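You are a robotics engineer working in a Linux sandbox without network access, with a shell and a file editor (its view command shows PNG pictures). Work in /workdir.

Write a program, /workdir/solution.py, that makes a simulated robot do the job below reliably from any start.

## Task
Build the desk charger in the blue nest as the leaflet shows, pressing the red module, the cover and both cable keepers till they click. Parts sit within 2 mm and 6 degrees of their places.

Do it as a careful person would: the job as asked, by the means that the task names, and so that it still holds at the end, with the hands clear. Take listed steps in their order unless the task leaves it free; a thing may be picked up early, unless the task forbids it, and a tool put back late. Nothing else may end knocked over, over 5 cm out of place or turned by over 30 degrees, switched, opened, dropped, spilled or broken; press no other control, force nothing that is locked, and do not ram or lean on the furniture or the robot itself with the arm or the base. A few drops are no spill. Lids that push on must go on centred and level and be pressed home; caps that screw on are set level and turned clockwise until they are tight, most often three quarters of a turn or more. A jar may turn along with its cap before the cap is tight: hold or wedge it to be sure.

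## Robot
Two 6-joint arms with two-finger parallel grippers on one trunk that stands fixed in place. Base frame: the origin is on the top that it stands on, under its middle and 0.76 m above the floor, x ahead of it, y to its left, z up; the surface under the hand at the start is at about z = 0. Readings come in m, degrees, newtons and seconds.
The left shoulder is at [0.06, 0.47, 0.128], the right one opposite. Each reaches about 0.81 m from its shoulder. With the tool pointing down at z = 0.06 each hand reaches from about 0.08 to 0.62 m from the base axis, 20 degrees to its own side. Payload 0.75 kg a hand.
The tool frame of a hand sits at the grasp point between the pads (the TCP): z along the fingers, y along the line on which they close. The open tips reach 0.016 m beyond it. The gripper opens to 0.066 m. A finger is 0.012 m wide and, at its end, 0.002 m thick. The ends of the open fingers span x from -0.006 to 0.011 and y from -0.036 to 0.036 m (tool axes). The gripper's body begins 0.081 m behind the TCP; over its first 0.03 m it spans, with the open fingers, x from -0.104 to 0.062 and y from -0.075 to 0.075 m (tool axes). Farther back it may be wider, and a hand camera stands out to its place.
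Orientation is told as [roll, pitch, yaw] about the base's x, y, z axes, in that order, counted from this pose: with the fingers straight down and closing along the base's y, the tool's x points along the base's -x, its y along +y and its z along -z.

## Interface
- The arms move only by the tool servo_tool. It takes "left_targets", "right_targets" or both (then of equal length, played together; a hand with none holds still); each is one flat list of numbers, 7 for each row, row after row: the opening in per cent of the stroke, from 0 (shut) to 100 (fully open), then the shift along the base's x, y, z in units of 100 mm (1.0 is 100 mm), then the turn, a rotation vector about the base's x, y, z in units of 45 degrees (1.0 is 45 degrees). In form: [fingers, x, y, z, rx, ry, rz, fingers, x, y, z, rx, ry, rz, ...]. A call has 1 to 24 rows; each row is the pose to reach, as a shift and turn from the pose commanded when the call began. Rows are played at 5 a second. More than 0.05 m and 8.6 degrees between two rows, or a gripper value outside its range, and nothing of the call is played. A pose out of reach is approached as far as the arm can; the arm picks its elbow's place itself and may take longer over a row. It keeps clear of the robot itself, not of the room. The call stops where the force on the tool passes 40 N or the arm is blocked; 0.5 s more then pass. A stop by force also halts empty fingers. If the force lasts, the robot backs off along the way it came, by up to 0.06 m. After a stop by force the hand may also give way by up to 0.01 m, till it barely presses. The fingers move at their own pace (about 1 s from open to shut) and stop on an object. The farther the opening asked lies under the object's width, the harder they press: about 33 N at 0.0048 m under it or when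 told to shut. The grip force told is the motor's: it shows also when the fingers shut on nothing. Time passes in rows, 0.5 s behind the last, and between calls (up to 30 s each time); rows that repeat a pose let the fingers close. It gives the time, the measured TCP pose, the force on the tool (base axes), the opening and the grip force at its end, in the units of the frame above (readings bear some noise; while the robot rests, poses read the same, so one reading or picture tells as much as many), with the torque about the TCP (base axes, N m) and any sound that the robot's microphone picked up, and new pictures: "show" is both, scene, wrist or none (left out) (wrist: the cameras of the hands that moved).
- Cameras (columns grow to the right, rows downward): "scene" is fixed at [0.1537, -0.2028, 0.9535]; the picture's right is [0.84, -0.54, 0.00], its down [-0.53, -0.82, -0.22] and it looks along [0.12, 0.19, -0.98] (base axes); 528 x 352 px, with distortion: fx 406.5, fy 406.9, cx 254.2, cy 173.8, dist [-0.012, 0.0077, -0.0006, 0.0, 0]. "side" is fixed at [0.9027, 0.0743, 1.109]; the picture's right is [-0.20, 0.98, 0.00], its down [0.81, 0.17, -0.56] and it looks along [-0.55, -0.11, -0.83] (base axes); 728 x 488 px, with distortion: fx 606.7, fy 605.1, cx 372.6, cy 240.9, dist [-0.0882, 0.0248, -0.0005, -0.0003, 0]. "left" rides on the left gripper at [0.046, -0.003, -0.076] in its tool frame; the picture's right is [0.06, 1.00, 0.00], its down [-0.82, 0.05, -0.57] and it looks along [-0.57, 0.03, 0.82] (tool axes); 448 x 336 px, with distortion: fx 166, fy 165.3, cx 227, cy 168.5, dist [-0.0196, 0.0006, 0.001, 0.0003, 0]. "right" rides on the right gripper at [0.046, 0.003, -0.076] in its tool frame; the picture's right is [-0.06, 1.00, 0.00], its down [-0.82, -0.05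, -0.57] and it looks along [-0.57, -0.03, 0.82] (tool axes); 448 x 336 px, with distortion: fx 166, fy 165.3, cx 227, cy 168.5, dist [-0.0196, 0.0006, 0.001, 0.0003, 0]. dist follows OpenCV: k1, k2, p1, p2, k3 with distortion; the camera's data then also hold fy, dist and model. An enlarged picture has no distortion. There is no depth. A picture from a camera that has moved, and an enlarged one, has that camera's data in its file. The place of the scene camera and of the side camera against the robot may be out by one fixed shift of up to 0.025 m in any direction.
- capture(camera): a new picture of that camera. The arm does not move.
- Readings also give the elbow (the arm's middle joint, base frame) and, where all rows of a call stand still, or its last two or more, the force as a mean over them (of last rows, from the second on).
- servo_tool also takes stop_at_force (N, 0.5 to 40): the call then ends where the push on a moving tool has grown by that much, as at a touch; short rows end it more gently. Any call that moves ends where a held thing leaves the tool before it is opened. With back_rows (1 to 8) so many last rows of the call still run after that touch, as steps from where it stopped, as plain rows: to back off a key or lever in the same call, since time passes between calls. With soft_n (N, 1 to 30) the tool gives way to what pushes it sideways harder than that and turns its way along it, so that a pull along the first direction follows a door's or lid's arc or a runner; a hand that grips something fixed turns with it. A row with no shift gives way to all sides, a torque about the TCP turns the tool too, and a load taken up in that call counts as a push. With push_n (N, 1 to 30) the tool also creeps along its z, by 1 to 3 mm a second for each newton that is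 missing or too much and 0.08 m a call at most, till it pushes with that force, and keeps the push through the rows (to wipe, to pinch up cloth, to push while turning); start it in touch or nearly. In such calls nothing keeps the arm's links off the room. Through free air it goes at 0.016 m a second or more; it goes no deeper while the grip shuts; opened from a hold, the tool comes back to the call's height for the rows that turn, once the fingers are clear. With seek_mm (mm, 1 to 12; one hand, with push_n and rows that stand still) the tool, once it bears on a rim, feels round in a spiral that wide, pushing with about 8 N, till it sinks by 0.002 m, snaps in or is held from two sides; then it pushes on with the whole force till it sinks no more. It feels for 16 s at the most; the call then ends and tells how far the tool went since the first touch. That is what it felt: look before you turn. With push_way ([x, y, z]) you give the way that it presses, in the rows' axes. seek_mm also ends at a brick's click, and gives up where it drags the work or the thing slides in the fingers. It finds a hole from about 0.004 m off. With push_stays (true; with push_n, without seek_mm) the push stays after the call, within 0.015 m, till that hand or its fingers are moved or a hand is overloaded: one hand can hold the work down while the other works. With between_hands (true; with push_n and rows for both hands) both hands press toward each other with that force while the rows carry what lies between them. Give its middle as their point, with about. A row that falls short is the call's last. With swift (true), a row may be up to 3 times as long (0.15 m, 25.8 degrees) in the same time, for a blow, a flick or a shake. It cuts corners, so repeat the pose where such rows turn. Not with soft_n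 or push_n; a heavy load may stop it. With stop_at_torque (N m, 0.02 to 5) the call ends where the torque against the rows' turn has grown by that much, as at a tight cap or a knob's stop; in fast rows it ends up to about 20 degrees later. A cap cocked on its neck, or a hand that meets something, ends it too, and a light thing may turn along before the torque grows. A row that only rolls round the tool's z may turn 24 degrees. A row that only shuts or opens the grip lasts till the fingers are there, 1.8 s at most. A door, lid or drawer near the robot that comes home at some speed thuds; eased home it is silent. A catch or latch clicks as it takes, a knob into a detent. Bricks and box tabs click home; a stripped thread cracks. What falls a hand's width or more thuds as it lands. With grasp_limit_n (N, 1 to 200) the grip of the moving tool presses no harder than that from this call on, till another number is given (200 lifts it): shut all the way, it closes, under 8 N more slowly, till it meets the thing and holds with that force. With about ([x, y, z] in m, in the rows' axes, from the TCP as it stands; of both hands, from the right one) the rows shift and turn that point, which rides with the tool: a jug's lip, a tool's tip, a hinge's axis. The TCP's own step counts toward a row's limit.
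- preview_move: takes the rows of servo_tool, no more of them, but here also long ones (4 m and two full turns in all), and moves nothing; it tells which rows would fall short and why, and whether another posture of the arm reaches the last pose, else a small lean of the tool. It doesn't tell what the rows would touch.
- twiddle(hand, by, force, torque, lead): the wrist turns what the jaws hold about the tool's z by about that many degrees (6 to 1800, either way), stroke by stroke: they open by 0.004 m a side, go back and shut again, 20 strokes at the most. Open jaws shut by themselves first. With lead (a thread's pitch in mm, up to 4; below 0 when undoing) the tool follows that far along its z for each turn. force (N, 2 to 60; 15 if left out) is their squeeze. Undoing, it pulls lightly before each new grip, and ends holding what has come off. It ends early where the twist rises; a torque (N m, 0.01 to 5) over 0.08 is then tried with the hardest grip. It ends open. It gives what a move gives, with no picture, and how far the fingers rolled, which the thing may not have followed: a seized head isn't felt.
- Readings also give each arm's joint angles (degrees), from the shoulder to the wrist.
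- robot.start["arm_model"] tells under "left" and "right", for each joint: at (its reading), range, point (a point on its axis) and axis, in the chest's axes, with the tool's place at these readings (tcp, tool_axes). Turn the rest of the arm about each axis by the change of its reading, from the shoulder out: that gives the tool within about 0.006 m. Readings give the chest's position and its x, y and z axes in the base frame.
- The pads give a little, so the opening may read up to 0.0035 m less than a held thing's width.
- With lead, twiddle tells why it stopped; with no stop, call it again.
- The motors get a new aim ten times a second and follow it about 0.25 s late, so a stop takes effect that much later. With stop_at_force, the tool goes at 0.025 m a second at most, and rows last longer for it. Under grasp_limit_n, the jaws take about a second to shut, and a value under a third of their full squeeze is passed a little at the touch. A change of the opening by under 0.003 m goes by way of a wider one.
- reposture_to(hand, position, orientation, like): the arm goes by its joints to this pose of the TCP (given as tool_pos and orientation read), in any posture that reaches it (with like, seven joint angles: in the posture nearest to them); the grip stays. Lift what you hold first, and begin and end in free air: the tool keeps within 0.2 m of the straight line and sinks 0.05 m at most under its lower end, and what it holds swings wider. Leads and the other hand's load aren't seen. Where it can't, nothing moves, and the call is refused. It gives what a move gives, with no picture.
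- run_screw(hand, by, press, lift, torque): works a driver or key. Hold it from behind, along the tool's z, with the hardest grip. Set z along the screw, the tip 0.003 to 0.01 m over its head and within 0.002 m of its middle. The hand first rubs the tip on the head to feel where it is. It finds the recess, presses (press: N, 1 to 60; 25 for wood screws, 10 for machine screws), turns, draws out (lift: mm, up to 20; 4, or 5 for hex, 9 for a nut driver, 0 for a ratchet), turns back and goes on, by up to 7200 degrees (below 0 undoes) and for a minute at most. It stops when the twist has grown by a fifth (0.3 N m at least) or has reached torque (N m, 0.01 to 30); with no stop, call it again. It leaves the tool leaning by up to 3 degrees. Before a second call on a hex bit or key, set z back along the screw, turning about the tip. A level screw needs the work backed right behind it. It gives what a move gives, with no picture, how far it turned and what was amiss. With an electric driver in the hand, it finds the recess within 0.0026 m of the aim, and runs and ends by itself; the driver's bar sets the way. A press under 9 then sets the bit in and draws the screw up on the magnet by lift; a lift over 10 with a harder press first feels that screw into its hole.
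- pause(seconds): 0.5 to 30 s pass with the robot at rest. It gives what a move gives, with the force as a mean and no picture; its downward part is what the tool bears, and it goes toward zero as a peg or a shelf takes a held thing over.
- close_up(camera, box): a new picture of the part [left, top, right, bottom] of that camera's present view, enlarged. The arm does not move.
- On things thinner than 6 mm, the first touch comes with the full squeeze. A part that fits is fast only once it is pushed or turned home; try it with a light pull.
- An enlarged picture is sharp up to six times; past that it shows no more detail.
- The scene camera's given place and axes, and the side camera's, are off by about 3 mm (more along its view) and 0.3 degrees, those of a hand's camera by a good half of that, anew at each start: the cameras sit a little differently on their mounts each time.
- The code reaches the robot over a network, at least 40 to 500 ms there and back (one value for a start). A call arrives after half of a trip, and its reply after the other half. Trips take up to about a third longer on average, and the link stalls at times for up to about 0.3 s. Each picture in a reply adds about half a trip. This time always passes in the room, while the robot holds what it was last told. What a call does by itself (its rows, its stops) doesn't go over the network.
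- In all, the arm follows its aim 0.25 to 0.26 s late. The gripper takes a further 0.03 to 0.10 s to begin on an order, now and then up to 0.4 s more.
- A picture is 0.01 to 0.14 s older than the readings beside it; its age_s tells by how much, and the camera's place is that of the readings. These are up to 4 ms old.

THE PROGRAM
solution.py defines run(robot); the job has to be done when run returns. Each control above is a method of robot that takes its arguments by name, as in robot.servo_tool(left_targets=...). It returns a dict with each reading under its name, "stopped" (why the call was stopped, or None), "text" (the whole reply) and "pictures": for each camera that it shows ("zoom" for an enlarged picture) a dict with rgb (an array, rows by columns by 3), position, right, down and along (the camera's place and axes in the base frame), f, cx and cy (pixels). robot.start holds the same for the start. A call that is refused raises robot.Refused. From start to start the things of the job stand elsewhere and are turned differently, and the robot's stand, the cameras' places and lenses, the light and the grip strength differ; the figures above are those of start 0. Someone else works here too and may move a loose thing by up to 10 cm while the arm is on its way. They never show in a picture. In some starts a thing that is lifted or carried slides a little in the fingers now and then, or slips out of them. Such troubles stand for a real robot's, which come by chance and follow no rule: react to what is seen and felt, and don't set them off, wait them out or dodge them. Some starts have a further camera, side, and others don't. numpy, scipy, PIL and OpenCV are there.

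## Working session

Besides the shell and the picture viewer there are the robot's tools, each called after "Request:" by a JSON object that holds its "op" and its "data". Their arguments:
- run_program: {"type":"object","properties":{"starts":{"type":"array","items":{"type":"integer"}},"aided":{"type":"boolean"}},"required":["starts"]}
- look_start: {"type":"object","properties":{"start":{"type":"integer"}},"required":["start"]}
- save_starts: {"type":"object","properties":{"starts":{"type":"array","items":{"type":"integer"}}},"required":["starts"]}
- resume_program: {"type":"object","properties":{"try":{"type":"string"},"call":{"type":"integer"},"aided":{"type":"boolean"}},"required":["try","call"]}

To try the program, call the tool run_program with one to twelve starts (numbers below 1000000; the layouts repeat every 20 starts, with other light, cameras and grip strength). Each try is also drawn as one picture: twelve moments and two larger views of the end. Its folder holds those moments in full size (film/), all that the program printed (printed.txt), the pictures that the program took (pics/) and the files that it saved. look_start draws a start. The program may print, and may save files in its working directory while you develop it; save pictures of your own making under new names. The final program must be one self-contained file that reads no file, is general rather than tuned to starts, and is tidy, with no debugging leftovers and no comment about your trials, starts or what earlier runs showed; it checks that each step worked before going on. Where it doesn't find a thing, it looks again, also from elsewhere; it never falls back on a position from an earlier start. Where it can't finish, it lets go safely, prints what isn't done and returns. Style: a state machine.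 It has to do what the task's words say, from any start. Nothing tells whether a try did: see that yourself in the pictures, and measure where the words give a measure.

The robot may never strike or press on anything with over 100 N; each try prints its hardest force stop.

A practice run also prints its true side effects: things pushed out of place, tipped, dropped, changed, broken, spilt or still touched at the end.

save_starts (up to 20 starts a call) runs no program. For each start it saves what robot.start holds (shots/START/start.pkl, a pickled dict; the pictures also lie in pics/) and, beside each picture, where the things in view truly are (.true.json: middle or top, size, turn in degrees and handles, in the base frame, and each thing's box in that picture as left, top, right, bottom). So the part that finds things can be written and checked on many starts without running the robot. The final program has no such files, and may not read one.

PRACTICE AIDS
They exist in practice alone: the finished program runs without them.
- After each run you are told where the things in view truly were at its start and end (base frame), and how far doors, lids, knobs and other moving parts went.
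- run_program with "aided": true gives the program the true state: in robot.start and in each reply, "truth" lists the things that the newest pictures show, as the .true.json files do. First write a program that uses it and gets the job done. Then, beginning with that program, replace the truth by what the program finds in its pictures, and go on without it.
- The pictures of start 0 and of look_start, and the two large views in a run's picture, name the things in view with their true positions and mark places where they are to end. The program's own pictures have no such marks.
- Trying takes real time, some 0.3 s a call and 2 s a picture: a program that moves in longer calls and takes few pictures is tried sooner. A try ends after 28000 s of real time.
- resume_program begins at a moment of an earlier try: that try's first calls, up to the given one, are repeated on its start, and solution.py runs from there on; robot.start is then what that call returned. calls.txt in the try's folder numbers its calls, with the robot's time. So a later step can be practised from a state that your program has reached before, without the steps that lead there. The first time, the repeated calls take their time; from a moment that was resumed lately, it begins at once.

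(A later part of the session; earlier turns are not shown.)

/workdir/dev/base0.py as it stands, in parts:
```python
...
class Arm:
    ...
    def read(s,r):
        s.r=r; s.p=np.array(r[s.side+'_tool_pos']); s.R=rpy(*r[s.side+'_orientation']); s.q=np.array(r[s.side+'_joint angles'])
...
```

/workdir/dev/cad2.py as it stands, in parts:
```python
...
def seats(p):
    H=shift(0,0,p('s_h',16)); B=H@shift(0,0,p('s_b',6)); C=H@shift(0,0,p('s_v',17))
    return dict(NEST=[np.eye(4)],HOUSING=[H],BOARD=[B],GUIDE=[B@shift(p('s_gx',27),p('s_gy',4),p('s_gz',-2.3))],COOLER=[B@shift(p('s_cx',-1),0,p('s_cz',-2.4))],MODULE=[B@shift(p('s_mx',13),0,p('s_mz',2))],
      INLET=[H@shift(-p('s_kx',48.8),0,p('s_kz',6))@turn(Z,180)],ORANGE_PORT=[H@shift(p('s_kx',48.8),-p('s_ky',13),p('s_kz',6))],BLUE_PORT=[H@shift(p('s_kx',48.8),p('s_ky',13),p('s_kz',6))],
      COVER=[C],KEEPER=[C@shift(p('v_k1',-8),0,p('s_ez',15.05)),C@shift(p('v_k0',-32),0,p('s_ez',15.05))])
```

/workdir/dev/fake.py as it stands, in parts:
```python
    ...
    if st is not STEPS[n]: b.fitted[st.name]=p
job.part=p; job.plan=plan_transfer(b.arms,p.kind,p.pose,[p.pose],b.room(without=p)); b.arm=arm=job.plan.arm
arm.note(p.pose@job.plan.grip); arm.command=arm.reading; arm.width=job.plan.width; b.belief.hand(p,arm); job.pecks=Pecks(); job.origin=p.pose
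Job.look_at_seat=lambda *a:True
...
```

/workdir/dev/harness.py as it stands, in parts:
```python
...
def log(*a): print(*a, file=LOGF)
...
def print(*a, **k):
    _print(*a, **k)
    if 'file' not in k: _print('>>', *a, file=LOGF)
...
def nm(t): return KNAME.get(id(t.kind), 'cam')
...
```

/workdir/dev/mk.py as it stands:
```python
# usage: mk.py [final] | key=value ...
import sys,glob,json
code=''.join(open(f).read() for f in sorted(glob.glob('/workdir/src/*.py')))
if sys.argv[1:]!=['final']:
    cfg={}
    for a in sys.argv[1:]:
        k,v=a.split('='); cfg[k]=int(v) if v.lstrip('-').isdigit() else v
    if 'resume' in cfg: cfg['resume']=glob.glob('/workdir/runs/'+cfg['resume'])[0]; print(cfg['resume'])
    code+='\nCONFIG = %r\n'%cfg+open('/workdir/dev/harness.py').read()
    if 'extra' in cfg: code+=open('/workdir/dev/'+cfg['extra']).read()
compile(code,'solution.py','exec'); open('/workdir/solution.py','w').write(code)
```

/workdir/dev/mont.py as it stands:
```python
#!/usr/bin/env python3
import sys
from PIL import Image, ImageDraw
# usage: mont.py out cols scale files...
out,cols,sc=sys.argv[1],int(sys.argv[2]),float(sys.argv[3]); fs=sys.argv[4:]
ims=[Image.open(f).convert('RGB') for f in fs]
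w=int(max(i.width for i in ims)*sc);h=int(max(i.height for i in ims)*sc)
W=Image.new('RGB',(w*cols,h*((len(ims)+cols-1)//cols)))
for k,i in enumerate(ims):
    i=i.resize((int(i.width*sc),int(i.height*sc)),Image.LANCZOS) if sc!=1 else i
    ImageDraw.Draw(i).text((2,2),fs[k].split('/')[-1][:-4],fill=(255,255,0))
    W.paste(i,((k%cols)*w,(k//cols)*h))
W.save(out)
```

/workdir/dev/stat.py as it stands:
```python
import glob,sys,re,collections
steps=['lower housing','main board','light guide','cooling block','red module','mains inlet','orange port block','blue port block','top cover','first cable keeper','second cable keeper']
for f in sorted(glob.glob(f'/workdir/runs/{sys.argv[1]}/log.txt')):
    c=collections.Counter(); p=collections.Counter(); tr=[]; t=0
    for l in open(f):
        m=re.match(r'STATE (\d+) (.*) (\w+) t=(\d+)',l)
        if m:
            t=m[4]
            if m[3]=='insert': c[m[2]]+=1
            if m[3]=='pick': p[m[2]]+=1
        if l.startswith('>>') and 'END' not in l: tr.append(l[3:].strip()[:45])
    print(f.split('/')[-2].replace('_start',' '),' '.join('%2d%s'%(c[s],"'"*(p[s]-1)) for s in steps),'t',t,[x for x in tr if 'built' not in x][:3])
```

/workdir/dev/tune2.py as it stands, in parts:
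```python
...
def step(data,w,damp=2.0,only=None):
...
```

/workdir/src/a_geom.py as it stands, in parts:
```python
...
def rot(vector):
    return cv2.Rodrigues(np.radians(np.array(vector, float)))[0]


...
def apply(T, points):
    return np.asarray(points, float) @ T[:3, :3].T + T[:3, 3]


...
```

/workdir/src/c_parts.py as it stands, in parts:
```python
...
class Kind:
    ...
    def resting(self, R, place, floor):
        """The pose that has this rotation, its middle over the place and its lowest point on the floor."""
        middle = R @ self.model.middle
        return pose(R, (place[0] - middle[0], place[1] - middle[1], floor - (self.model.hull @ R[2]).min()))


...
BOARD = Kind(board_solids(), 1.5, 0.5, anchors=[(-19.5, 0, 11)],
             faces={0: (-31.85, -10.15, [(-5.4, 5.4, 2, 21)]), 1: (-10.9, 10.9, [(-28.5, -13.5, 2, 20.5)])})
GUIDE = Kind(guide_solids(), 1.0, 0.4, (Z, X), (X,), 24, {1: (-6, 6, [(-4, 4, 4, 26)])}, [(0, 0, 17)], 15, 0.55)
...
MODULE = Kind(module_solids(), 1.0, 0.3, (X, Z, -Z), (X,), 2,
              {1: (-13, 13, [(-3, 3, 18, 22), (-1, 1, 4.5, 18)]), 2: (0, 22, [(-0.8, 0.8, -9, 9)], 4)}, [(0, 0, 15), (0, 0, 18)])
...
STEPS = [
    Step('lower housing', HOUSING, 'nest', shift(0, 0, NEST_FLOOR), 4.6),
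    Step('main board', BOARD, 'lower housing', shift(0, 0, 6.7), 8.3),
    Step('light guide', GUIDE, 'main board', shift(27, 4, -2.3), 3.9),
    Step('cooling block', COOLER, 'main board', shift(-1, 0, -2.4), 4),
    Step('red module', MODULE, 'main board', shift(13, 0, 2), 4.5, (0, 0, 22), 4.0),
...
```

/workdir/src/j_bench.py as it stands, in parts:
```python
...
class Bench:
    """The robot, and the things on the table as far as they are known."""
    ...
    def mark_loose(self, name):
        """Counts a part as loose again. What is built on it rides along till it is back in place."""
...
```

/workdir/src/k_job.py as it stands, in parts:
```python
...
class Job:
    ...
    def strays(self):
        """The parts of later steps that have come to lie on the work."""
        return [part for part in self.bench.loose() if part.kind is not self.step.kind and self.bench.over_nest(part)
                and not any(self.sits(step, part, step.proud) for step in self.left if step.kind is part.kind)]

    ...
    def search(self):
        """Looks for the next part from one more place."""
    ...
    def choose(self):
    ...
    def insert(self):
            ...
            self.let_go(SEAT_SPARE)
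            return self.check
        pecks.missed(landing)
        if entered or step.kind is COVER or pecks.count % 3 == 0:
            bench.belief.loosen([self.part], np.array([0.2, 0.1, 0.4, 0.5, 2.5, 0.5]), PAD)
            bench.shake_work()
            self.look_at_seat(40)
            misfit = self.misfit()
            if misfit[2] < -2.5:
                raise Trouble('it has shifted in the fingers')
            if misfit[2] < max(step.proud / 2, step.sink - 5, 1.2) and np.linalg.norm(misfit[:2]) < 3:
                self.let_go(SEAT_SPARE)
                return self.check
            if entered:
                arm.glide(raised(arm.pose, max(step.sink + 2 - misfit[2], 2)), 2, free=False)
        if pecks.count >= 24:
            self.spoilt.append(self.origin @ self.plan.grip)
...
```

```bash
cd /workdir; export OMP_NUM_THREADS=1 OPENBLAS_NUM_THREADS=1; sed -i 's/b.room(without=p)/b.room(p)/; s/arm.note(p.pose@job.plan.grip); /arm.reading=p.pose@job.plan.grip; arm.joints=arm.inverse(arm.reading); /' dev/fake.py; grep -ln "without=" dev/*.py; python dev/mk.py limit=5000; python dev/fake.py 8; python dev/fake.py 7; cat > /tmp/v.py <<'E'
import sys; sys.argv=['x','4']
exec(open('/workdir/dev/fake.py').read().split("job.part=p;")[0])
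# the guide counts as loose, the module lies across the board
g=b.mark_loose('light guide'); p.local=MODULE.resting(rot(Y*90),apply(b.nest.pose,(22,0,0)),30)
print(job.step.name,[nm(x) for x in job.strays()])
job.part=p; t=time.time(); Bench.use=lambda s,a:None; print(job.choose().__name__,job.plan.final,job.plan.goal[:3,3],time.time()-t)
p.local=job.seats(STEPS[4])[0]; print([nm(x) for x in job.strays()])
E
python /tmp/v.py
```

```text
align
insert
align
insert
light guide ['MODULE']
pick False [ 221.   -120.      2.95] 7.321847200393677
[]
Traceback (most recent call last):
  File "/workdir/dev/fake.py", line 31, in <module>
    print(s.__name__); s=s()
                         ~^^
  File "<string>", line 2356, in insert
Trouble: it has shifted in the fingers
Traceback (most recent call last):
  File "/workdir/dev/fake.py", line 31, in <module>
    print(s.__name__); s=s()
                         ~^^
  File "<string>", line 2356, in insert
Trouble: it has shifted in the fingers
```

```bash
cd /workdir; python3 - <<'E'
import glob,re,collections
import numpy as np
S=collections.defaultdict(list)
for f in sorted(glob.glob('runs/02[4-9]_*/log.txt')):
    st=None; last=None; tracked=False
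    for l in open(f):
        w=l.split()
        if l.startswith('STATE'):
            if st=='insert' and tracked and last is not None: S[name].append((last[2],f[5:17]))
            st=w[-3]; name=' '.join(w[2:-3]); last=None; tracked=False
        elif w[:1]==['track']: tracked=True
        elif w[:1]==['misfit'] and tracked and last is None: last=[float(x) for x in re.search(r'\[(.*?)\]',l).group(1).split()]
for k,v in S.items(): v.sort(); print(k,len(v),v[:3])
E
```

```text
lower housing 61 [(-0.14, '027_start210'), (-0.02, '027_start203'), (-0.01, '027_start207')]
mains inlet 70 [(-1.47, '029_start246'), (-1.46, '026_start143'), (-1.44, '027_start207')]
orange port block 89 [(-1.41, '027_start212'), (-1.4, '028_start233'), (-1.29, '028_start237')]
blue port block 84 [(-1.68, '027_start212'), (-1.4, '029_start243'), (-1.37, '027_start203')]
top cover 69 [(-0.64, '026_start143'), (1.25, '029_start243'), (1.87, '026_start153')]
first cable keeper 1 [(2.6, '026_start147')]
main board 37 [(-0.6, '027_start211'), (-0.57, '029_start254'), (-0.52, '029_start248')]
light guide 55 [(-3.42, '029_start246'), (-2.75, '027_start203'), (-2.43, '029_start243')]
cooling block 85 [(-0.7, '029_start239'), (-0.64, '029_start248'), (-0.63, '027_start200')]
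red module 10 [(-8.86, '029_start245'), (-4.68, '027_start204'), (1.66, '028_start224')]
second cable keeper 4 [(3.32, '029_start229'), (3.34, '029_start229'), (4.84, '028_start224')]
```

```bash
cd /workdir; export OMP_NUM_THREADS=1 OPENBLAS_NUM_THREADS=1; sed -i 's/if misfit\[2\] < -2.5:/if misfit[2] < (-1.8 if step.press else -4.5):/' src/k_job.py; python dev/mk.py limit=5000; python dev/fake.py 7 2>&1 | tail -2
```

```text
  File "<string>", line 2356, in insert
Trouble: it has shifted in the fingers
```

Request:
{"op": "run_program", "data": {"starts": [245,254,224,243,231,260,262,267,269,273,276,278], "aided": true}}

```text
start 245: the program ran to its end; ended at 953 s after 520 calls; force stops 0; side effects: none; picture: runs/030_start245/film.png
truly, at the start (base frame, m): assembly nest middle [0.188, -0.107, 0.011], turned -112.0 degrees; lower housing middle [0.446, -0.02, 0.022], turned -16.0 degrees; main board middle [0.455, -0.25, 0.022], turned -90.0 degrees; mains inlet middle [0.414, 0.086, 0.011], turned -151.0 degrees; blue port block middle [0.262, -0.266, 0.011], turned 136.0 degrees; orange port block middle [0.521, -0.161, 0.011], turned 145.0 degrees; cooling block middle [0.385, -0.157, 0.017], turned -18.0 degrees; light guide middle [0.22, 0.042, 0.016], turned -46.0 degrees; control module middle [0.27, -0.08, 0.003], turned -12.0 degrees; top cover middle [0.457, -0.138, 0.018], turned -90.0 degrees; cable keeper middle [0.534, 0.102, 0.008], turned 161.0 degrees; cable keeper middle [0.266, -0.375, 0.008], turned 106.0 degrees; closing jig middle [0.33, 0.12, 0.021], turned -90.0 degrees; screwed charger board middle [0.475, 0.12, 0.02], turned -80.0 degrees; kit tray middle [0.395, -0.122, 0.006], turned -90.0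 degrees; fitted charger board middle [0.291, 0.234, 0.01], turned -50.0 degrees
truly, at the end (base frame, m): assembly nest middle [0.188, -0.106, 0.011], turned -112.0 degrees; lower housing middle [0.188, -0.106, 0.026], turned 68.0 degrees; main board middle [0.188, -0.107, 0.033], turned 68.0 degrees; mains inlet middle [0.17, -0.151, 0.033], turned 68.0 degrees; blue port block middle [0.194, -0.056, 0.033], turned 68.0 degrees; orange port block middle [0.218, -0.066, 0.033], turned 68.0 degrees; cooling block middle [0.188, -0.107, 0.033], turned -112.0 degrees; light guide middle [0.195, -0.08, 0.036], turned -74.0 degrees; control module middle [0.193, -0.094, 0.035], turned -112.0 degrees; top cover middle [0.188, -0.106, 0.042], turned 68.0 degrees; cable keeper middle [0.185, -0.114, 0.057], turned 68.0 degrees; cable keeper middle [0.176, -0.136, 0.057], turned -112.0 degrees; usb test plug middle [0.203, 0.425, 0.004], turned -90.0 degrees; tester power button middle [0.244, 0.475, 0.027], slid to -0.0 (shut 0.0, open 0.003); test button middle [0.244, 0.522, 0.027], slid to -0.0 (shut 0.0, open 0.003); fitted charger board middle [0.267, 0.336, 0.01], turned -105.0 degrees
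truly, parts that move: feeder side door turns from 0 (shut) to 110 (open) degrees: 0 at the start, 0 to 0 on the way, 0 at the end; tester power button slides from 0 (shut) to 3 (open) mm: -0 at the start, -0 to -0 on the way, -0 at the end; test button slides from 0 (shut) to 3 (open) mm: -0 at the start, -0 to -0 on the way, -0 at the end
The charger is built.
END done 11 calls 520 t=953 real=1706 cpu=128

start 254: the program ran to its end; ended at 1123 s after 542 calls; force stops 0; side effects: none; picture: runs/030_start254/film.png
truly, at the start (base frame, m): assembly nest middle [0.175, -0.053, 0.011], turned -106.0 degrees; lower housing middle [0.457, 0.14, 0.02], turned -90.0 degrees; main board middle [0.503, -0.095, 0.02], turned 91.0 degrees; mains inlet middle [0.223, 0.091, 0.011], turned 179.0 degrees; blue port block middle [0.322, 0.129, 0.023], turned 176.0 degrees; orange port block middle [0.283, 0.145, 0.011], turned -93.0 degrees; cooling block middle [0.507, 0.091, 0.009], turned -180.0 degrees; light guide middle [0.519, -0.029, 0.016], turned 147.0 degrees; control module middle [0.349, 0.214, 0.003], turned 160.0 degrees; top cover middle [0.457, 0.012, 0.018], turned -90.0 degrees; cable keeper middle [0.348, -0.158, 0.011], turned 180.0 degrees; cable keeper middle [0.364, 0.139, 0.02], turned -105.0 degrees; closing jig middle [0.33, 0.27, 0.021], turned -90.0 degrees; torn foam tray middle [0.446, -0.244, 0.01], turned -105.0 degrees; kit tray middle [0.395, 0.028, 0.006], turned -90.0 degrees; screwed charger board middle [0.475, 0.27, 0.02], turned -80.0 degrees
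truly, at the end (base frame, m): assembly nest middle [0.175, -0.053, 0.011], turned -106.0 degrees; lower housing middle [0.175, -0.054, 0.026], turned 74.0 degrees; main board middle [0.175, -0.053, 0.033], turned 73.0 degrees; mains inlet middle [0.162, -0.1, 0.033], turned 74.0 degrees; blue port block middle [0.176, -0.003, 0.033], turned 74.0 degrees; orange port block middle [0.201, -0.01, 0.033], turned 74.0 degrees; cooling block middle [0.175, -0.054, 0.033], turned -107.0 degrees; light guide middle [0.179, -0.026, 0.036], turned 74.0 degrees; control module middle [0.179, -0.041, 0.035], turned 73.0 degrees; top cover middle [0.175, -0.054, 0.042], turned 74.0 degrees; cable keeper middle [0.173, -0.061, 0.057], turned -106.0 degrees; cable keeper middle [0.166, -0.084, 0.057], turned 74.0 degrees; electric screwdriver middle [0.268, -0.42, 0.02], turned -33.0 degrees; usb test plug middle [0.203, 0.575, 0.004], turned -90.0 degrees; fitted charger board middle [0.267, 0.486, 0.01], turned -105.0 degrees; fitted charger board middle [0.291, 0.384, 0.01], turned -50.0 degrees
truly, parts that move: feeder side door turns from 0 (shut) to 110 (open) degrees: 0 at the start, 0 to 0 on the way, 0 at the end
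The charger is built.
END done 11 calls 542 t=1123 real=1981 cpu=159

start 224: the program ran to its end; ended at 911 s after 500 calls; force stops 0; side effects: none; picture: runs/030_start224/film.png
truly, at the start (base frame, m): assembly nest middle [0.184, -0.033, 0.011], turned -160.0 degrees; lower housing middle [0.457, 0.09, 0.02], turned -90.0 degrees; main board middle [0.47, -0.164, 0.023], turned -178.0 degrees; mains inlet middle [0.346, 0.147, 0.023], turned -65.0 degrees; blue port block middle [0.376, -0.173, 0.023], turned -24.0 degrees; orange port block middle [0.315, -0.219, 0.009], turned 99.0 degrees; cooling block middle [0.388, -0.055, 0.017], turned -63.0 degrees; light guide middle [0.278, 0.137, 0.016], turned 123.0 degrees; control module middle [0.225, 0.091, 0.003], turned -155.0 degrees; top cover middle [0.457, -0.038, 0.018], turned -90.0 degrees; cable keeper middle [0.232, -0.148, 0.008], turned -111.0 degrees; cable keeper middle [0.413, 0.203, 0.008], turned 65.0 degrees; kit tray middle [0.395, -0.022, 0.006], turned -90.0 degrees; closing jig middle [0.33, 0.22, 0.021], turned -90.0 degrees; screwed charger board middle [0.475, 0.22, 0.02], turned -80.0 degrees; torn foam tray middle [0.446, -0.294, 0.01], turned -105.0 degrees
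truly, at the end (base frame, m): assembly nest middle [0.184, -0.033, 0.011], turned -160.0 degrees; lower housing middle [0.185, -0.033, 0.026], turned 20.0 degrees; main board middle [0.185, -0.033, 0.033], turned 20.0 degrees; mains inlet middle [0.139, -0.05, 0.033], turned 20.0 degrees; blue port block middle [0.226, -0.004, 0.033], turned 20.0 degrees; orange port block middle [0.235, -0.028, 0.033], turned 20.0 degrees; cooling block middle [0.184, -0.033, 0.033], turned -160.0 degrees; light guide middle [0.209, -0.02, 0.036], turned -140.0 degrees; control module middle [0.197, -0.028, 0.035], turned -161.0 degrees; top cover middle [0.185, -0.033, 0.042], turned 20.0 degrees; cable keeper middle [0.177, -0.036, 0.057], turned -159.0 degrees; cable keeper middle [0.154, -0.044, 0.057], turned 20.0 degrees; usb test plug middle [0.203, 0.525, 0.004], turned -90.0 degrees; fitted charger board middle [0.267, 0.436, 0.01], turned -105.0 degrees; electric screwdriver middle [0.268, -0.47, 0.02], turned -33.0 degrees; charger middle [0.278, 0.433, 0.01], turned -105.0 degrees
truly, parts that move: feeder side door turns from 0 (shut) to 110 (open) degrees: 0 at the start, 0 to 0 on the way, 0 at the end
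The charger is built.
END done 11 calls 500 t=911 real=1658 cpu=147

start 243: the program ran to its end; ended at 1108 s after 508 calls; force stops 0; side effects: none; picture: runs/030_start243/film.png
truly, at the start (base frame, m): assembly nest middle [0.17, -0.093, 0.011], turned 160.0 degrees; lower housing middle [0.457, -0.01, 0.02], turned -90.0 degrees; main board middle [0.455, -0.25, 0.022], turned -90.0 degrees; mains inlet middle [0.437, 0.086, 0.011], turned -178.0 degrees; blue port block middle [0.384, -0.232, 0.023], turned 130.0 degrees; orange port block middle [0.371, -0.272, 0.023], turned 117.0 degrees; cooling block middle [0.521, 0.049, 0.005], turned -2.0 degrees; light guide middle [0.22, -0.257, 0.016], turned -73.0 degrees; control module middle [0.325, -0.002, 0.018], turned -90.0 degrees; top cover middle [0.457, -0.138, 0.018], turned -90.0 degrees; cable keeper middle [0.512, -0.251, 0.007], turned 164.0 degrees; cable keeper middle [0.262, -0.271, 0.008], turned -48.0 degrees; closing jig middle [0.33, 0.12, 0.021], turned -90.0 degrees; kit tray middle [0.395, -0.122, 0.006], turned -90.0 degrees; fitted charger board middle [0.291, 0.234, 0.01], turned -50.0 degrees; charger middle [0.3, 0.242, 0.01], turned -50.0 degrees
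truly, at the end (base frame, m): assembly nest middle [0.17, -0.093, 0.011], turned 160.0 degrees; lower housing middle [0.171, -0.093, 0.026], turned -20.0 degrees; main board middle [0.171, -0.093, 0.033], turned -20.0 degrees; mains inlet middle [0.125, -0.077, 0.033], turned -20.0 degrees; blue port block middle [0.221, -0.097, 0.033], turned -20.0 degrees; orange port block middle [0.212, -0.122, 0.033], turned -20.0 degrees; cooling block middle [0.17, -0.093, 0.033], turned 159.0 degrees; light guide middle [0.197, -0.098, 0.036], turned -178.0 degrees; control module middle [0.183, -0.097, 0.035], turned -21.0 degrees; top cover middle [0.171, -0.093, 0.042], turned -20.0 degrees; cable keeper middle [0.14, -0.082, 0.057], turned -19.0 degrees; cable keeper middle [0.163, -0.09, 0.057], turned -19.0 degrees; usb test plug middle [0.203, 0.425, 0.004], turned -90.0 degrees; tester power button middle [0.244, 0.475, 0.027], slid to -0.0 (shut 0.0, open 0.003); test button middle [0.244, 0.522, 0.027], slid to -0.0 (shut 0.0, open 0.003); fitted charger board middle [0.267, 0.336, 0.01], turned -105.0 degrees
truly, parts that move: tester power button slides from 0 (shut) to 3 (open) mm: -0 at the start, -0 to -0 on the way, -0 at the end; test button slides from 0 (shut) to 3 (open) mm: -0 at the start, -0 to -0 on the way, -0 at the end
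The charger is built.
END done 11 calls 508 t=1108 real=1880 cpu=133

start 231: the program ran to its end; ended at 1057 s after 519 calls; force stops 0; side effects: none; picture: runs/030_start231/film.png
truly, at the start (base frame, m): assembly nest middle [0.195, 0.067, 0.011], turned 174.0 degrees; lower housing middle [0.435, 0.219, 0.022], turned 178.0 degrees; main board middle [0.455, -0.05, 0.022], turned -90.0 degrees; mains inlet middle [0.227, 0.198, 0.011], turned -109.0 degrees; blue port block middle [0.365, 0.003, 0.023], turned -26.0 degrees; orange port block middle [0.518, -0.057, 0.011], turned 20.0 degrees; cooling block middle [0.27, -0.098, 0.005], turned -150.0 degrees; light guide middle [0.269, -0.034, 0.006], turned 90.0 degrees; control module middle [0.213, 0.25, 0.003], turned -116.0 degrees; top cover middle [0.457, 0.062, 0.018], turned -90.0 degrees; cable keeper middle [0.218, -0.093, 0.008], turned 174.0 degrees; cable keeper middle [0.399, 0.114, 0.02], turned 168.0 degrees; closing jig middle [0.33, 0.32, 0.021], turned -90.0 degrees; screwed charger board middle [0.475, 0.32, 0.02], turned -80.0 degrees; torn foam tray middle [0.446, -0.194, 0.01], turned -105.0 degrees; kit tray middle [0.395, 0.078, 0.006], turned -90.0 degrees
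truly, at the end (base frame, m): assembly nest middle [0.195, 0.067, 0.011], turned 174.0 degrees; lower housing middle [0.195, 0.067, 0.026], turned -6.0 degrees; main board middle [0.195, 0.066, 0.033], turned -6.0 degrees; mains inlet middle [0.146, 0.072, 0.033], turned -6.0 degrees; blue port block middle [0.245, 0.074, 0.033], turned -6.0 degrees; orange port block middle [0.242, 0.049, 0.033], turned -6.0 degrees; cooling block middle [0.194, 0.066, 0.033], turned 174.0 degrees; light guide middle [0.223, 0.068, 0.036], turned -34.0 degrees; control module middle [0.208, 0.065, 0.035], turned 173.0 degrees; top cover middle [0.195, 0.067, 0.042], turned -6.0 degrees; cable keeper middle [0.187, 0.068, 0.057], turned 174.0 degrees; cable keeper middle [0.163, 0.07, 0.057], turned -6.0 degrees; electric screwdriver middle [0.268, -0.37, 0.02], turned -33.0 degrees
truly, parts that move: feeder side door turns from 0 (shut) to 110 (open) degrees: 0 at the start, 0 to 0 on the way, 0 at the end; direction switch slides from 0 (shut) to 12 (open) mm: 0 at the start, 0 to 0 on the way, 0 at the end; counter reset button slides from 0 (shut) to 3 (open) mm: -0 at the start, -0 to -0 on the way, -0 at the end
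light guide: it is no longer where it was seen
The charger is built.
END done 11 calls 519 t=1056 real=1913 cpu=135

start 260: the program ran to its end; ended at 1134 s after 587 calls; force stops 0; side effects: none; picture: runs/030_start260/film.png
truly, at the start (base frame, m): assembly nest middle [0.19, -0.074, 0.011], turned -76.0 degrees; lower housing middle [0.46, 0.158, 0.021], turned 179.0 degrees; main board middle [0.517, -0.119, 0.018], turned -81.0 degrees; mains inlet middle [0.254, 0.15, 0.011], turned 110.0 degrees; blue port block middle [0.517, -0.065, 0.009], turned 6.0 degrees; orange port block middle [0.361, 0.066, 0.023], turned 162.0 degrees; cooling block middle [0.379, -0.142, 0.021], turned -90.0 degrees; light guide middle [0.277, 0.059, 0.016], turned 4.0 degrees; control module middle [0.202, 0.063, 0.003], turned -66.0 degrees; top cover middle [0.277, -0.223, 0.013], turned 178.0 degrees; cable keeper middle [0.445, -0.027, 0.02], turned -50.0 degrees; cable keeper middle [0.348, -0.014, 0.02], turned 127.0 degrees; kit tray middle [0.395, -0.022, 0.006], turned -90.0 degrees; closing jig middle [0.33, 0.22, 0.021], turned -90.0 degrees; torn foam tray middle [0.446, -0.294, 0.01], turned -105.0 degrees; feeder side door middle [0.445, -0.459, 0.271], turned to 0.0 degrees (shut 0.0, open 110.0)
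truly, at the end (base frame, m): assembly nest middle [0.19, -0.074, 0.011], turned -76.0 degrees; lower housing middle [0.19, -0.074, 0.026], turned -76.0 degrees; main board middle [0.19, -0.073, 0.033], turned -75.0 degrees; mains inlet middle [0.178, -0.027, 0.033], turned -76.0 degrees; blue port block middle [0.215, -0.118, 0.033], turned -76.0 degrees; orange port block middle [0.19, -0.124, 0.033], turned -76.0 degrees; cooling block middle [0.19, -0.072, 0.033], turned 105.0 degrees; light guide middle [0.201, -0.099, 0.036], turned -109.0 degrees; control module middle [0.193, -0.086, 0.035], turned 105.0 degrees; top cover middle [0.19, -0.074, 0.042], turned -76.0 degrees; cable keeper middle [0.182, -0.043, 0.057], turned 105.0 degrees; cable keeper middle [0.188, -0.066, 0.057], turned 104.0 degrees; usb test plug middle [0.203, 0.525, 0.004], turned -90.0 degrees; charger middle [0.278, 0.433, 0.01], turned -105.0 degrees; tester power button middle [0.244, 0.575, 0.027], slid to -0.0 (shut 0.0, open 0.003); electric screwdriver middle [0.268, -0.47, 0.02], turned -33.0 degrees
truly, parts that move: feeder side door turns from 0 (shut) to 110 (open) degrees: 0 at the start, 0 to 0 on the way, 0 at the end; tester power button slides from 0 (shut) to 3 (open) mm: -0 at the start, -0 to -0 on the way, -0 at the end
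The charger is built.
END done 11 calls 587 t=1134 real=2110 cpu=153

start 262: the program ran to its end; ended at 1061 s after 476 calls; force stops 0; side effects: none; picture: runs/030_start262/film.png
truly, at the start (base frame, m): assembly nest middle [0.19, -0.014, 0.011], turned -95.0 degrees; lower housing middle [0.42, 0.107, 0.022], turned -104.0 degrees; main board middle [0.426, -0.16, 0.023], turned -38.0 degrees; mains inlet middle [0.247, 0.112, 0.011], turned -165.0 degrees; blue port block middle [0.316, 0.051, 0.023], turned -9.0 degrees; orange port block middle [0.334, -0.099, 0.023], turned -91.0 degrees; cooling block middle [0.297, -0.211, 0.005], turned -98.0 degrees; light guide middle [0.209, 0.125, 0.016], turned -65.0 degrees; control module middle [0.325, 0.098, 0.018], turned -90.0 degrees; top cover middle [0.457, -0.038, 0.018], turned -90.0 degrees; cable keeper middle [0.494, 0.103, 0.02], turned 88.0 degrees; cable keeper middle [0.395, -0.014, 0.02], turned 84.0 degrees; closing jig middle [0.33, 0.22, 0.021], turned -90.0 degrees; kit tray middle [0.395, -0.022, 0.006], turned -90.0 degrees; screwed charger board middle [0.475, 0.22, 0.02], turned -80.0 degrees; torn foam tray middle [0.446, -0.294, 0.01], turned -105.0 degrees
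truly, at the end (base frame, m): assembly nest middle [0.191, -0.014, 0.011], turned -95.0 degrees; lower housing middle [0.191, -0.015, 0.026], turned 85.0 degrees; main board middle [0.191, -0.015, 0.033], turned 85.0 degrees; mains inlet middle [0.187, -0.063, 0.033], turned 85.0 degrees; blue port block middle [0.182, 0.035, 0.033], turned 85.0 degrees; orange port block middle [0.208, 0.032, 0.033], turned 85.0 degrees; cooling block middle [0.19, -0.017, 0.033], turned -95.0 degrees; light guide middle [0.189, 0.012, 0.036], turned 92.0 degrees; control module middle [0.192, -0.002, 0.035], turned -95.0 degrees; top cover middle [0.191, -0.015, 0.042], turned 85.0 degrees; cable keeper middle [0.19, -0.023, 0.057], turned 85.0 degrees; cable keeper middle [0.188, -0.047, 0.057], turned 85.0 degrees; usb test plug middle [0.203, 0.525, 0.004], turned -90.0 degrees; electric screwdriver middle [0.268, -0.47, 0.02], turned -33.0 degrees; fitted charger board middle [0.267, 0.436, 0.01], turned -105.0 degrees; charger middle [0.278, 0.433, 0.01], turned -105.0 degrees
truly, parts that move: feeder side door turns from 0 (shut) to 110 (open) degrees: 0 at the start, 0 to 0 on the way, 0 at the end
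The charger is built.
END done 11 calls 476 t=1061 real=1920 cpu=126

start 267: the program ran to its end; ended at 1049 s after 477 calls; force stops 0; side effects: none; picture: runs/030_start267/film.png
truly, at the start (base frame, m): assembly nest middle [0.179, -0.134, 0.011], turned 105.0 degrees; lower housing middle [0.457, 0.04, 0.02], turned -90.0 degrees; main board middle [0.308, -0.26, 0.02], turned -28.0 degrees; mains inlet middle [0.222, 0.046, 0.011], turned -91.0 degrees; blue port block middle [0.345, -0.148, 0.023], turned -165.0 degrees; orange port block middle [0.346, -0.082, 0.023], turned -73.0 degrees; cooling block middle [0.506, -0.225, 0.012], turned -180.0 degrees; light guide middle [0.177, 0.031, 0.016], turned 112.0 degrees; control module middle [0.325, 0.048, 0.018], turned -90.0 degrees; top cover middle [0.457, -0.088, 0.018], turned -90.0 degrees; cable keeper middle [0.275, 0.092, 0.008], turned 34.0 degrees; cable keeper middle [0.469, -0.186, 0.019], turned -88.0 degrees; feeder side door middle [0.445, -0.509, 0.271], turned to 0.0 degrees (shut 0.0, open 110.0); kit tray middle [0.395, -0.072, 0.006], turned -90.0 degrees; closing jig middle [0.33, 0.17, 0.021], turned -90.0 degrees; torn foam tray middle [0.446, -0.344, 0.01], turned -105.0 degrees
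truly, at the end (base frame, m): assembly nest middle [0.179, -0.134, 0.011], turned 104.0 degrees; lower housing middle [0.179, -0.133, 0.026], turned -76.0 degrees; main board middle [0.179, -0.133, 0.033], turned -75.0 degrees; mains inlet middle [0.167, -0.086, 0.033], turned -75.0 degrees; blue port block middle [0.204, -0.177, 0.033], turned -75.0 degrees; orange port block middle [0.179, -0.184, 0.033], turned -75.0 degrees; cooling block middle [0.179, -0.132, 0.033], turned -75.0 degrees; light guide middle [0.19, -0.158, 0.036], turned 14.0 degrees; control module middle [0.183, -0.145, 0.035], turned -75.0 degrees; top cover middle [0.179, -0.133, 0.042], turned -75.0 degrees; cable keeper middle [0.177, -0.126, 0.057], turned -75.0 degrees; cable keeper middle [0.171, -0.102, 0.057], turned 105.0 degrees; usb test plug middle [0.203, 0.475, 0.004], turned -90.0 degrees; fitted charger board middle [0.267, 0.386, 0.01], turned -105.0 degrees; tester power button middle [0.244, 0.525, 0.027], slid to -0.0 (shut 0.0, open 0.003); charger middle [0.278, 0.383, 0.01], turned -105.0 degrees
truly, parts that move: feeder side door turns from 0 (shut) to 110 (open) degrees: 0 at the start, 0 to 0 on the way, 0 at the end; manual feed button slides from 0 (shut) to 3 (open) mm: -0 at the start, -0 to -0 on the way, -0 at the end; feeder power button slides from 0 (shut) to 3 (open) mm: -0 at the start, -0 to -0 on the way, -0 at the end; tester power button slides from 0 (shut) to 3 (open) mm: -0 at the start, -0 to -0 on the way, -0 at the end
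The charger is built.
END done 11 calls 477 t=1048 real=1902 cpu=122

start 269: the program ran to its end; ended at 984 s after 452 calls; force stops 0; side effects: none; picture: runs/030_start269/film.png
truly, at the start (base frame, m): assembly nest middle [0.182, 0.048, 0.011], turned -84.0 degrees; lower housing middle [0.457, 0.19, 0.02], turned -90.0 degrees; main board middle [0.455, -0.05, 0.022], turned -90.0 degrees; mains inlet middle [0.515, -0.073, 0.011], turned -63.0 degrees; blue port block middle [0.34, 0.096, 0.023], turned -159.0 degrees; orange port block middle [0.376, 0.138, 0.023], turned -13.0 degrees; cooling block middle [0.379, -0.042, 0.021], turned -90.0 degrees; light guide middle [0.194, 0.237, 0.016], turned -78.0 degrees; control module middle [0.409, 0.303, 0.003], turned -143.0 degrees; top cover middle [0.457, 0.062, 0.018], turned -90.0 degrees; cable keeper middle [0.237, 0.316, 0.008], turned 63.0 degrees; cable keeper middle [0.343, -0.077, 0.02], turned -147.0 degrees; kit tray middle [0.395, 0.078, 0.006], turned -90.0 degrees; feeder side door middle [0.445, -0.359, 0.271], turned to 0.0 degrees (shut 0.0, open 110.0); torn foam tray middle [0.446, -0.194, 0.01], turned -105.0 degrees; closing jig middle [0.33, 0.32, 0.021], turned -90.0 degrees
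truly, at the end (base frame, m): assembly nest middle [0.182, 0.048, 0.011], turned -84.0 degrees; lower housing middle [0.181, 0.048, 0.026], turned -84.0 degrees; main board middle [0.182, 0.048, 0.033], turned -84.0 degrees; mains inlet middle [0.177, 0.096, 0.033], turned -85.0 degrees; blue port block middle [0.199, 0.001, 0.033], turned -85.0 degrees; orange port block middle [0.173, -0.002, 0.033], turned -85.0 degrees; cooling block middle [0.182, 0.049, 0.033], turned 96.0 degrees; light guide middle [0.189, 0.021, 0.036], turned -87.0 degrees; control module middle [0.183, 0.035, 0.035], turned 96.0 degrees; top cover middle [0.181, 0.048, 0.042], turned -85.0 degrees; cable keeper middle [0.181, 0.056, 0.057], turned 95.0 degrees; cable keeper middle [0.179, 0.08, 0.057], turned -85.0 degrees; electric screwdriver middle [0.268, -0.37, 0.02], turned -33.0 degrees
truly, parts that move: feeder side door turns from 0 (shut) to 110 (open) degrees: 0 at the start, 0 to 0 on the way, 0 at the end; direction switch slides from 0 (shut) to 12 (open) mm: 0 at the start, 0 to 0 on the way, 0 at the end
lower housing: the tray or the nest is not in sight
The charger is built.
END done 11 calls 452 t=984 real=1697 cpu=112

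start 273: the program ran to its end; ended at 978 s after 477 calls; force stops 0; side effects: none; picture: runs/030_start273/film.png
truly, at the start (base frame, m): assembly nest middle [0.23, 0.089, 0.011], turned -92.0 degrees; lower housing middle [0.457, 0.19, 0.02], turned -90.0 degrees; main board middle [0.455, -0.05, 0.022], turned -90.0 degrees; mains inlet middle [0.334, 0.084, 0.023], turned -92.0 degrees; blue port block middle [0.223, -0.059, 0.011], turned -101.0 degrees; orange port block middle [0.384, -0.014, 0.023], turned 99.0 degrees; cooling block middle [0.267, -0.07, 0.005], turned 163.0 degrees; light guide middle [0.327, -0.042, 0.024], turned 39.0 degrees; control module middle [0.269, 0.221, 0.003], turned -40.0 degrees; top cover middle [0.457, 0.062, 0.018], turned -90.0 degrees; cable keeper middle [0.319, 0.136, 0.02], turned -59.0 degrees; cable keeper middle [0.316, -0.111, 0.011], turned 151.0 degrees; torn foam tray middle [0.446, -0.194, 0.01], turned -105.0 degrees; kit tray middle [0.395, 0.078, 0.006], turned -90.0 degrees; closing jig middle [0.33, 0.32, 0.021], turned -90.0 degrees; feeder side door middle [0.445, -0.359, 0.271], turned to 0.0 degrees (shut 0.0, open 110.0)
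truly, at the end (base frame, m): assembly nest middle [0.23, 0.089, 0.011], turned -92.0 degrees; lower housing middle [0.23, 0.089, 0.026], turned 88.0 degrees; main board middle [0.23, 0.088, 0.033], turned 88.0 degrees; mains inlet middle [0.228, 0.04, 0.033], turned 89.0 degrees; blue port block middle [0.218, 0.138, 0.033], turned 88.0 degrees; orange port block middle [0.244, 0.137, 0.033], turned 89.0 degrees; cooling block middle [0.23, 0.087, 0.033], turned -92.0 degrees; light guide middle [0.227, 0.115, 0.036], turned -58.0 degrees; control module middle [0.23, 0.101, 0.035], turned -92.0 degrees; top cover middle [0.23, 0.089, 0.042], turned 89.0 degrees; cable keeper middle [0.229, 0.057, 0.057], turned -91.0 degrees; cable keeper middle [0.229, 0.081, 0.057], turned -91.0 degrees; electric screwdriver middle [0.268, -0.37, 0.02], turned -33.0 degrees; fitted charger board middle [0.291, 0.434, 0.01], turned -50.0 degrees; fitted charger board middle [0.267, 0.536, 0.01], turned -105.0 degrees; usb test plug middle [0.203, 0.625, 0.004], turned -90.0 degrees
truly, parts that move: feeder side door turns from 0 (shut) to 110 (open) degrees: 0 at the start, 0 to 0 on the way, 0 at the end
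main board: something is in the way of the fingers
The charger is built.
END done 11 calls 477 t=978 real=1811 cpu=123

start 276: the program ran to its end; ended at 941 s after 462 calls; force stops 0; side effects: none; picture: runs/030_start276/film.png
truly, at the start (base frame, m): assembly nest middle [0.175, -0.026, 0.011], turned -96.0 degrees; lower housing middle [0.457, 0.09, 0.02], turned -90.0 degrees; main board middle [0.288, 0.006, 0.021], turned 47.0 degrees; mains inlet middle [0.343, -0.112, 0.023], turned 54.0 degrees; blue port block middle [0.277, -0.172, 0.011], turned 3.0 degrees; orange port block middle [0.397, -0.007, 0.023], turned 93.0 degrees; cooling block middle [0.206, -0.148, 0.005], turned -71.0 degrees; light guide middle [0.215, 0.097, 0.016], turned -84.0 degrees; control module middle [0.256, 0.119, 0.003], turned 5.0 degrees; top cover middle [0.457, -0.038, 0.018], turned -90.0 degrees; cable keeper middle [0.26, -0.257, 0.008], turned -27.0 degrees; cable keeper middle [0.299, 0.144, 0.02], turned 101.0 degrees; kit tray middle [0.395, -0.022, 0.006], turned -90.0 degrees; closing jig middle [0.33, 0.22, 0.021], turned -90.0 degrees; feeder side door middle [0.445, -0.459, 0.271], turned to 0.0 degrees (shut 0.0, open 110.0); screwed charger board middle [0.475, 0.22, 0.02], turned -80.0 degrees
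truly, at the end (base frame, m): assembly nest middle [0.138, 0.028, 0.011], turned -96.0 degrees; lower housing middle [0.139, 0.027, 0.026], turned 84.0 degrees; main board middle [0.139, 0.027, 0.033], turned 84.0 degrees; mains inlet middle [0.133, -0.021, 0.033], turned 84.0 degrees; blue port block middle [0.131, 0.077, 0.033], turned 84.0 degrees; orange port block middle [0.157, 0.074, 0.033], turned 84.0 degrees; cooling block middle [0.139, 0.026, 0.033], turned -96.0 degrees; light guide middle [0.138, 0.054, 0.036], turned -57.0 degrees; control module middle [0.14, 0.04, 0.035], turned -97.0 degrees; top cover middle [0.139, 0.027, 0.042], turned 84.0 degrees; cable keeper middle [0.138, 0.02, 0.057], turned -97.0 degrees; cable keeper middle [0.135, -0.004, 0.057], turned 83.0 degrees; usb test plug middle [0.203, 0.525, 0.004], turned -90.0 degrees; electric screwdriver middle [0.268, -0.47, 0.02], turned -33.0 degrees
truly, parts that move: feeder side door turns from 0 (shut) to 110 (open) degrees: 0 at the start, 0 to 0 on the way, 0 at the end; direction switch slides from 0 (shut) to 12 (open) mm: 0 at the start, 0 to 0 on the way, 0 at the end
The charger is built.
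END done 11 calls 462 t=941 real=1630 cpu=124

start 278: the program ran to its end; ended at 1274 s after 602 calls; force stops 0; side effects: none; picture: runs/030_start278/film.png
truly, at the start (base frame, m): assembly nest middle [0.18, 0.058, 0.011], turned -158.0 degrees; lower housing middle [0.457, 0.19, 0.02], turned -90.0 degrees; main board middle [0.455, -0.05, 0.022], turned -90.0 degrees; mains inlet middle [0.33, -0.009, 0.023], turned 152.0 degrees; blue port block middle [0.389, 0.273, 0.009], turned 22.0 degrees; orange port block middle [0.285, -0.119, 0.009], turned -33.0 degrees; cooling block middle [0.517, 0.014, 0.005], turned 29.0 degrees; light guide middle [0.38, 0.126, 0.026], turned -92.0 degrees; control module middle [0.242, -0.059, 0.003], turned -71.0 degrees; top cover middle [0.457, 0.062, 0.018], turned -90.0 degrees; cable keeper middle [0.191, 0.199, 0.008], turned -45.0 degrees; cable keeper middle [0.287, -0.168, 0.008], turned -11.0 degrees; torn foam tray middle [0.446, -0.194, 0.01], turned -105.0 degrees; kit tray middle [0.395, 0.078, 0.006], turned -90.0 degrees; feeder side door middle [0.445, -0.359, 0.271], turned to 0.0 degrees (shut 0.0, open 110.0); closing jig middle [0.33, 0.32, 0.021], turned -90.0 degrees
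truly, at the end (base frame, m): assembly nest middle [0.18, 0.058, 0.011], turned -158.0 degrees; lower housing middle [0.18, 0.058, 0.026], turned 21.0 degrees; main board middle [0.18, 0.058, 0.033], turned 21.0 degrees; mains inlet middle [0.135, 0.04, 0.033], turned 22.0 degrees; blue port block middle [0.22, 0.088, 0.033], turned 22.0 degrees; orange port block middle [0.23, 0.064, 0.033], turned 22.0 degrees; cooling block middle [0.179, 0.057, 0.033], turned -159.0 degrees; light guide middle [0.203, 0.071, 0.036], turned 18.0 degrees; control module middle [0.192, 0.063, 0.035], turned -159.0 degrees; top cover middle [0.18, 0.058, 0.042], turned 22.0 degrees; cable keeper middle [0.172, 0.055, 0.057], turned 22.0 degrees; cable keeper middle [0.15, 0.046, 0.057], turned 22.0 degrees; electric screwdriver middle [0.268, -0.37, 0.02], turned -33.0 degrees
truly, parts that move: feeder side door turns from 0 (shut) to 110 (open) degrees: 0 at the start, 0 to 0 on the way, 0 at the end; counter reset button slides from 0 (shut) to 3 (open) mm: -0 at the start, -0 to -0 on the way, -0 at the end
The charger is built.
END done 11 calls 602 t=1274 real=2156 cpu=178
```

```bash
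cd /workdir; cp -r src bak/src_i; python dev/stat.py '030*'; head -24 runs/030_start269/log.txt | cut -c1-140; ls runs/030_start269/v/*p.jpg; grep -B12 ">> main" runs/030_start273/log.txt | cut -c1-150;  grep -B7 ">> light" runs/030_start231/log.txt | cut -c1-150
```

```text
030 224  1  1  1  2  1'  2  2'  1  1  1  1 t 904 []
030 231  1  1  1'  2'  2'  1  1  1  1  1  1 t 1049 ['light guide: it is no longer where it was see']
030 243  1  1  1  1'  1  1  1  1'  1  1  1'' t 1102 []
030 245  1  1  1  4'  1'  4'  1  1  1  2  2 t 946 []
030 254  1  1'  1  1  1'  4  1  2  1  1  1 t 1115 []
030 260  1'  1  1  2  1'  3  3  1''  2  1  1 t 1126 []
030 262  1  1  2  1'  2  1  4  1  1  1  1 t 1052 []
030 267  2  1  1  1'  1  2  1  3  2  1  1 t 1039 []
030 269  1  1  1  1  1'  1  2  1  1  1  1 t 976 ['lower housing: the tray or the nest is not in']
030 273  1  1'  2  1  1'  1  1  1  1  1  1 t 969 ['main board: something is in the way of the fi']
030 276  1  1  1  1'  1'  1  1  2  1  1  1 t 932 []
030 278  1  1  1  1'  1''  1  2''  1''  1  1  1 t 1267 []
   anchor 1 left [-0.1  0.5  0.1  0.1  0.1 -0. ]
     mv 3 l free to [-111.2  371.8  198.2] miss [ 2.01  1.8  -1.8 ] F [ 4.4  3.1 -2.9] w 66.0
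   anchor 4 right [-0.2 -0.2  0.  -0.1 -0.   0. ]
     mv 6 r free to [-113.5 -369.9  199.3] miss [-0.29  0.1  -0.7 ] F [ 2.1  1.2 -2. ] w 66.0
STATE 6 lower housing survey t=15 real=17
>> lower housing: the tray or the nest is not in sight
STATE 15 lower housing survey t=15 real=37
     mv 22 l free to [170.2  52.  174.3] miss [-1.57 -0.27 -1.48] F [ 0.5  1.3 -2.2] w 66.0
   nest [186.02  50.7   10.5 ] moved [ 19.08 -10.81   0.     0.     0.     1.98]
   track 0024 FM OK sup [0.76] inn [-0.11  0.8   0.86 -0.05  0.17 -0.09] z 0.7
   track 0024 FP OK sup [0.85] inn [-0.11 -0.4  -0.31  0.18 -0.04  0.41] z 1.6
     mv 25 l free to [185.22  68.89 100.21] miss [ 1.26 -1.46 -0.09] F [ 2.  -5.4 -0.4] w 66.0
   track 0026 NEST OK sup [0.9] inn [-1.72 -2.29  0.09 -0.35  0.62 -0.02] z 1.7
     mv 27 l free to [202.76  36.8  100.07] miss [0.53 1.03 0.23] F [-2.   5.2 -1.4] w 66.0
   track 0028 NEST OK sup [0.71] inn [-0.12  0.54  0.91 -0.03  0.35 -0.07] z 1.5
     mv 30 l free to [165.28  48.66 100.45] miss [ 1.3  -0.47  0.62] F [ 0.9 -0.7 -1. ] w 66.0
   track 0031 NEST OK sup [0.68] inn [ 0.98 -0.45  0.87 -0.27 -0.03 -0.18] z 2.0
     mv 32 l free to [358.85 131.38 190.73] miss [1.58 1.99 4.86] F [-1.5 -0.5  0.3] w 66.0
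   enter HOUSING [460. 188.  23.] yaw -90 tilt 0
   enter BOARD [457. -52.  24.] yaw -90 tilt 1
   enter COVER [460.  60.  21.] yaw -90 tilt 1
   enter INLET [516. -74.  10.] yaw 117 tilt 1
   enter KEEPER [238. 317.   8.] yaw 61 tilt 2
   enter MODULE [410. 303.   3.] yaw 138 tilt 90
runs/030_start269/v/0015p.jpg
runs/030_start269/v/0021p.jpg
     mv 88 r free to [-114.66 -377.18  203.16] miss [-0.73  0.82  1.9 ] F [ 1.9 -0.3  1.3] w 66.2
   plan 2.10 left w 21.8 final lean 15/15 tip [-21.62   0.     7.33] goal [227.42  93.62  22.87]
STATE 88 main board pick t=192 real=400
     mv 90 l free to [453.16 -15.82  70.57] miss [1.97 2.2  4.47] F [-16.9  18.7  -1.1] w 30.9
   track 0091 BOARD OK sup [0.65 0.65] inn [ 0.42  0.04  0.99 -0.04  0.4  -0.01] z 1.1
     mv 92 l free to [451.26 -17.33  47.03] miss [-0.29  0.82 -3.4 ] F [-2.5  2.3 -1.7] w 30.9
     mv 93 l free to [451.25 -17.25  45.53] miss [-0.29  0.9  -4.9 ] F [-2.6  2.1 -3.5] w 30.9
     mv 94 l free to [452.26 -17.94  47.8 ] miss [ 0.72  0.21 -2.63] F [ 15.2 -17.    1.5] w 30.9
     mv 95 l free to [453.03 -19.25  40.43] miss [ 1.36 -1.1   6.  ] F [ 12.9 -14.7   4.6] w 30.4
     mv 96 l free to [451.94 -18.31  40.98] miss [ 0.27 -0.16  6.55] F [-17.5  18.6  -0.2] w 30.7
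     mv 97 l free to [452.94 -19.42  40.25] miss [ 1.27 -1.27  5.82] F [  8.9 -10.6   3.2] w 30.8
     mv 98 l free to [452.93 -19.35  40.23] miss [ 1.26 -1.2   5.8 ] F [ 7.1 -7.6  1.8] w 30.7
>> main board: something is in the way of the fingers
   adopt 0142 GUIDE [180.32 -74.79   6.28] yaw 96.0 tilt 89.1 sup [0.64 0.74] z [8.79 7.68]
   misfit [ -93.36 -110.84  -31.3    -7.32  -89.24   -1.73]
STATE 142 light guide choose t=282 real=523
   plan 4.46 right w 12 final lean 44/45 tip [-1.06 -0.   15.94] goal [218.75  65.05  20.54]
STATE 142 light guide pick t=282 real=524
     mv 144 r free to [170.26 -74.61  50.76] miss [-0.58  0.33  0.13] F [-0.6  2.8 -1.3] w 20.9
   track 0145 GUIDE NO sup [0.24 0.24] inn [-4.07  1.26  4.17  1.41 -1.59 -0.35] z 4.5
>> light guide: it is no longer where it was seen
```

```bash
cd /workdir; sed -i 's/1: (-10.9, 10.9, \[(-28.5, -13.5, 2, 20.5)\])/1: (-10.9, 10.9, [(-24.5, -13.5, 2, 20.5)])/' src/c_parts.py; python dev/mont.py /tmp/a.png 2 0.55 runs/030_start269/v/0015p.jpg runs/030_start269/v/0021p.jpg
```

```text
(no output)
```

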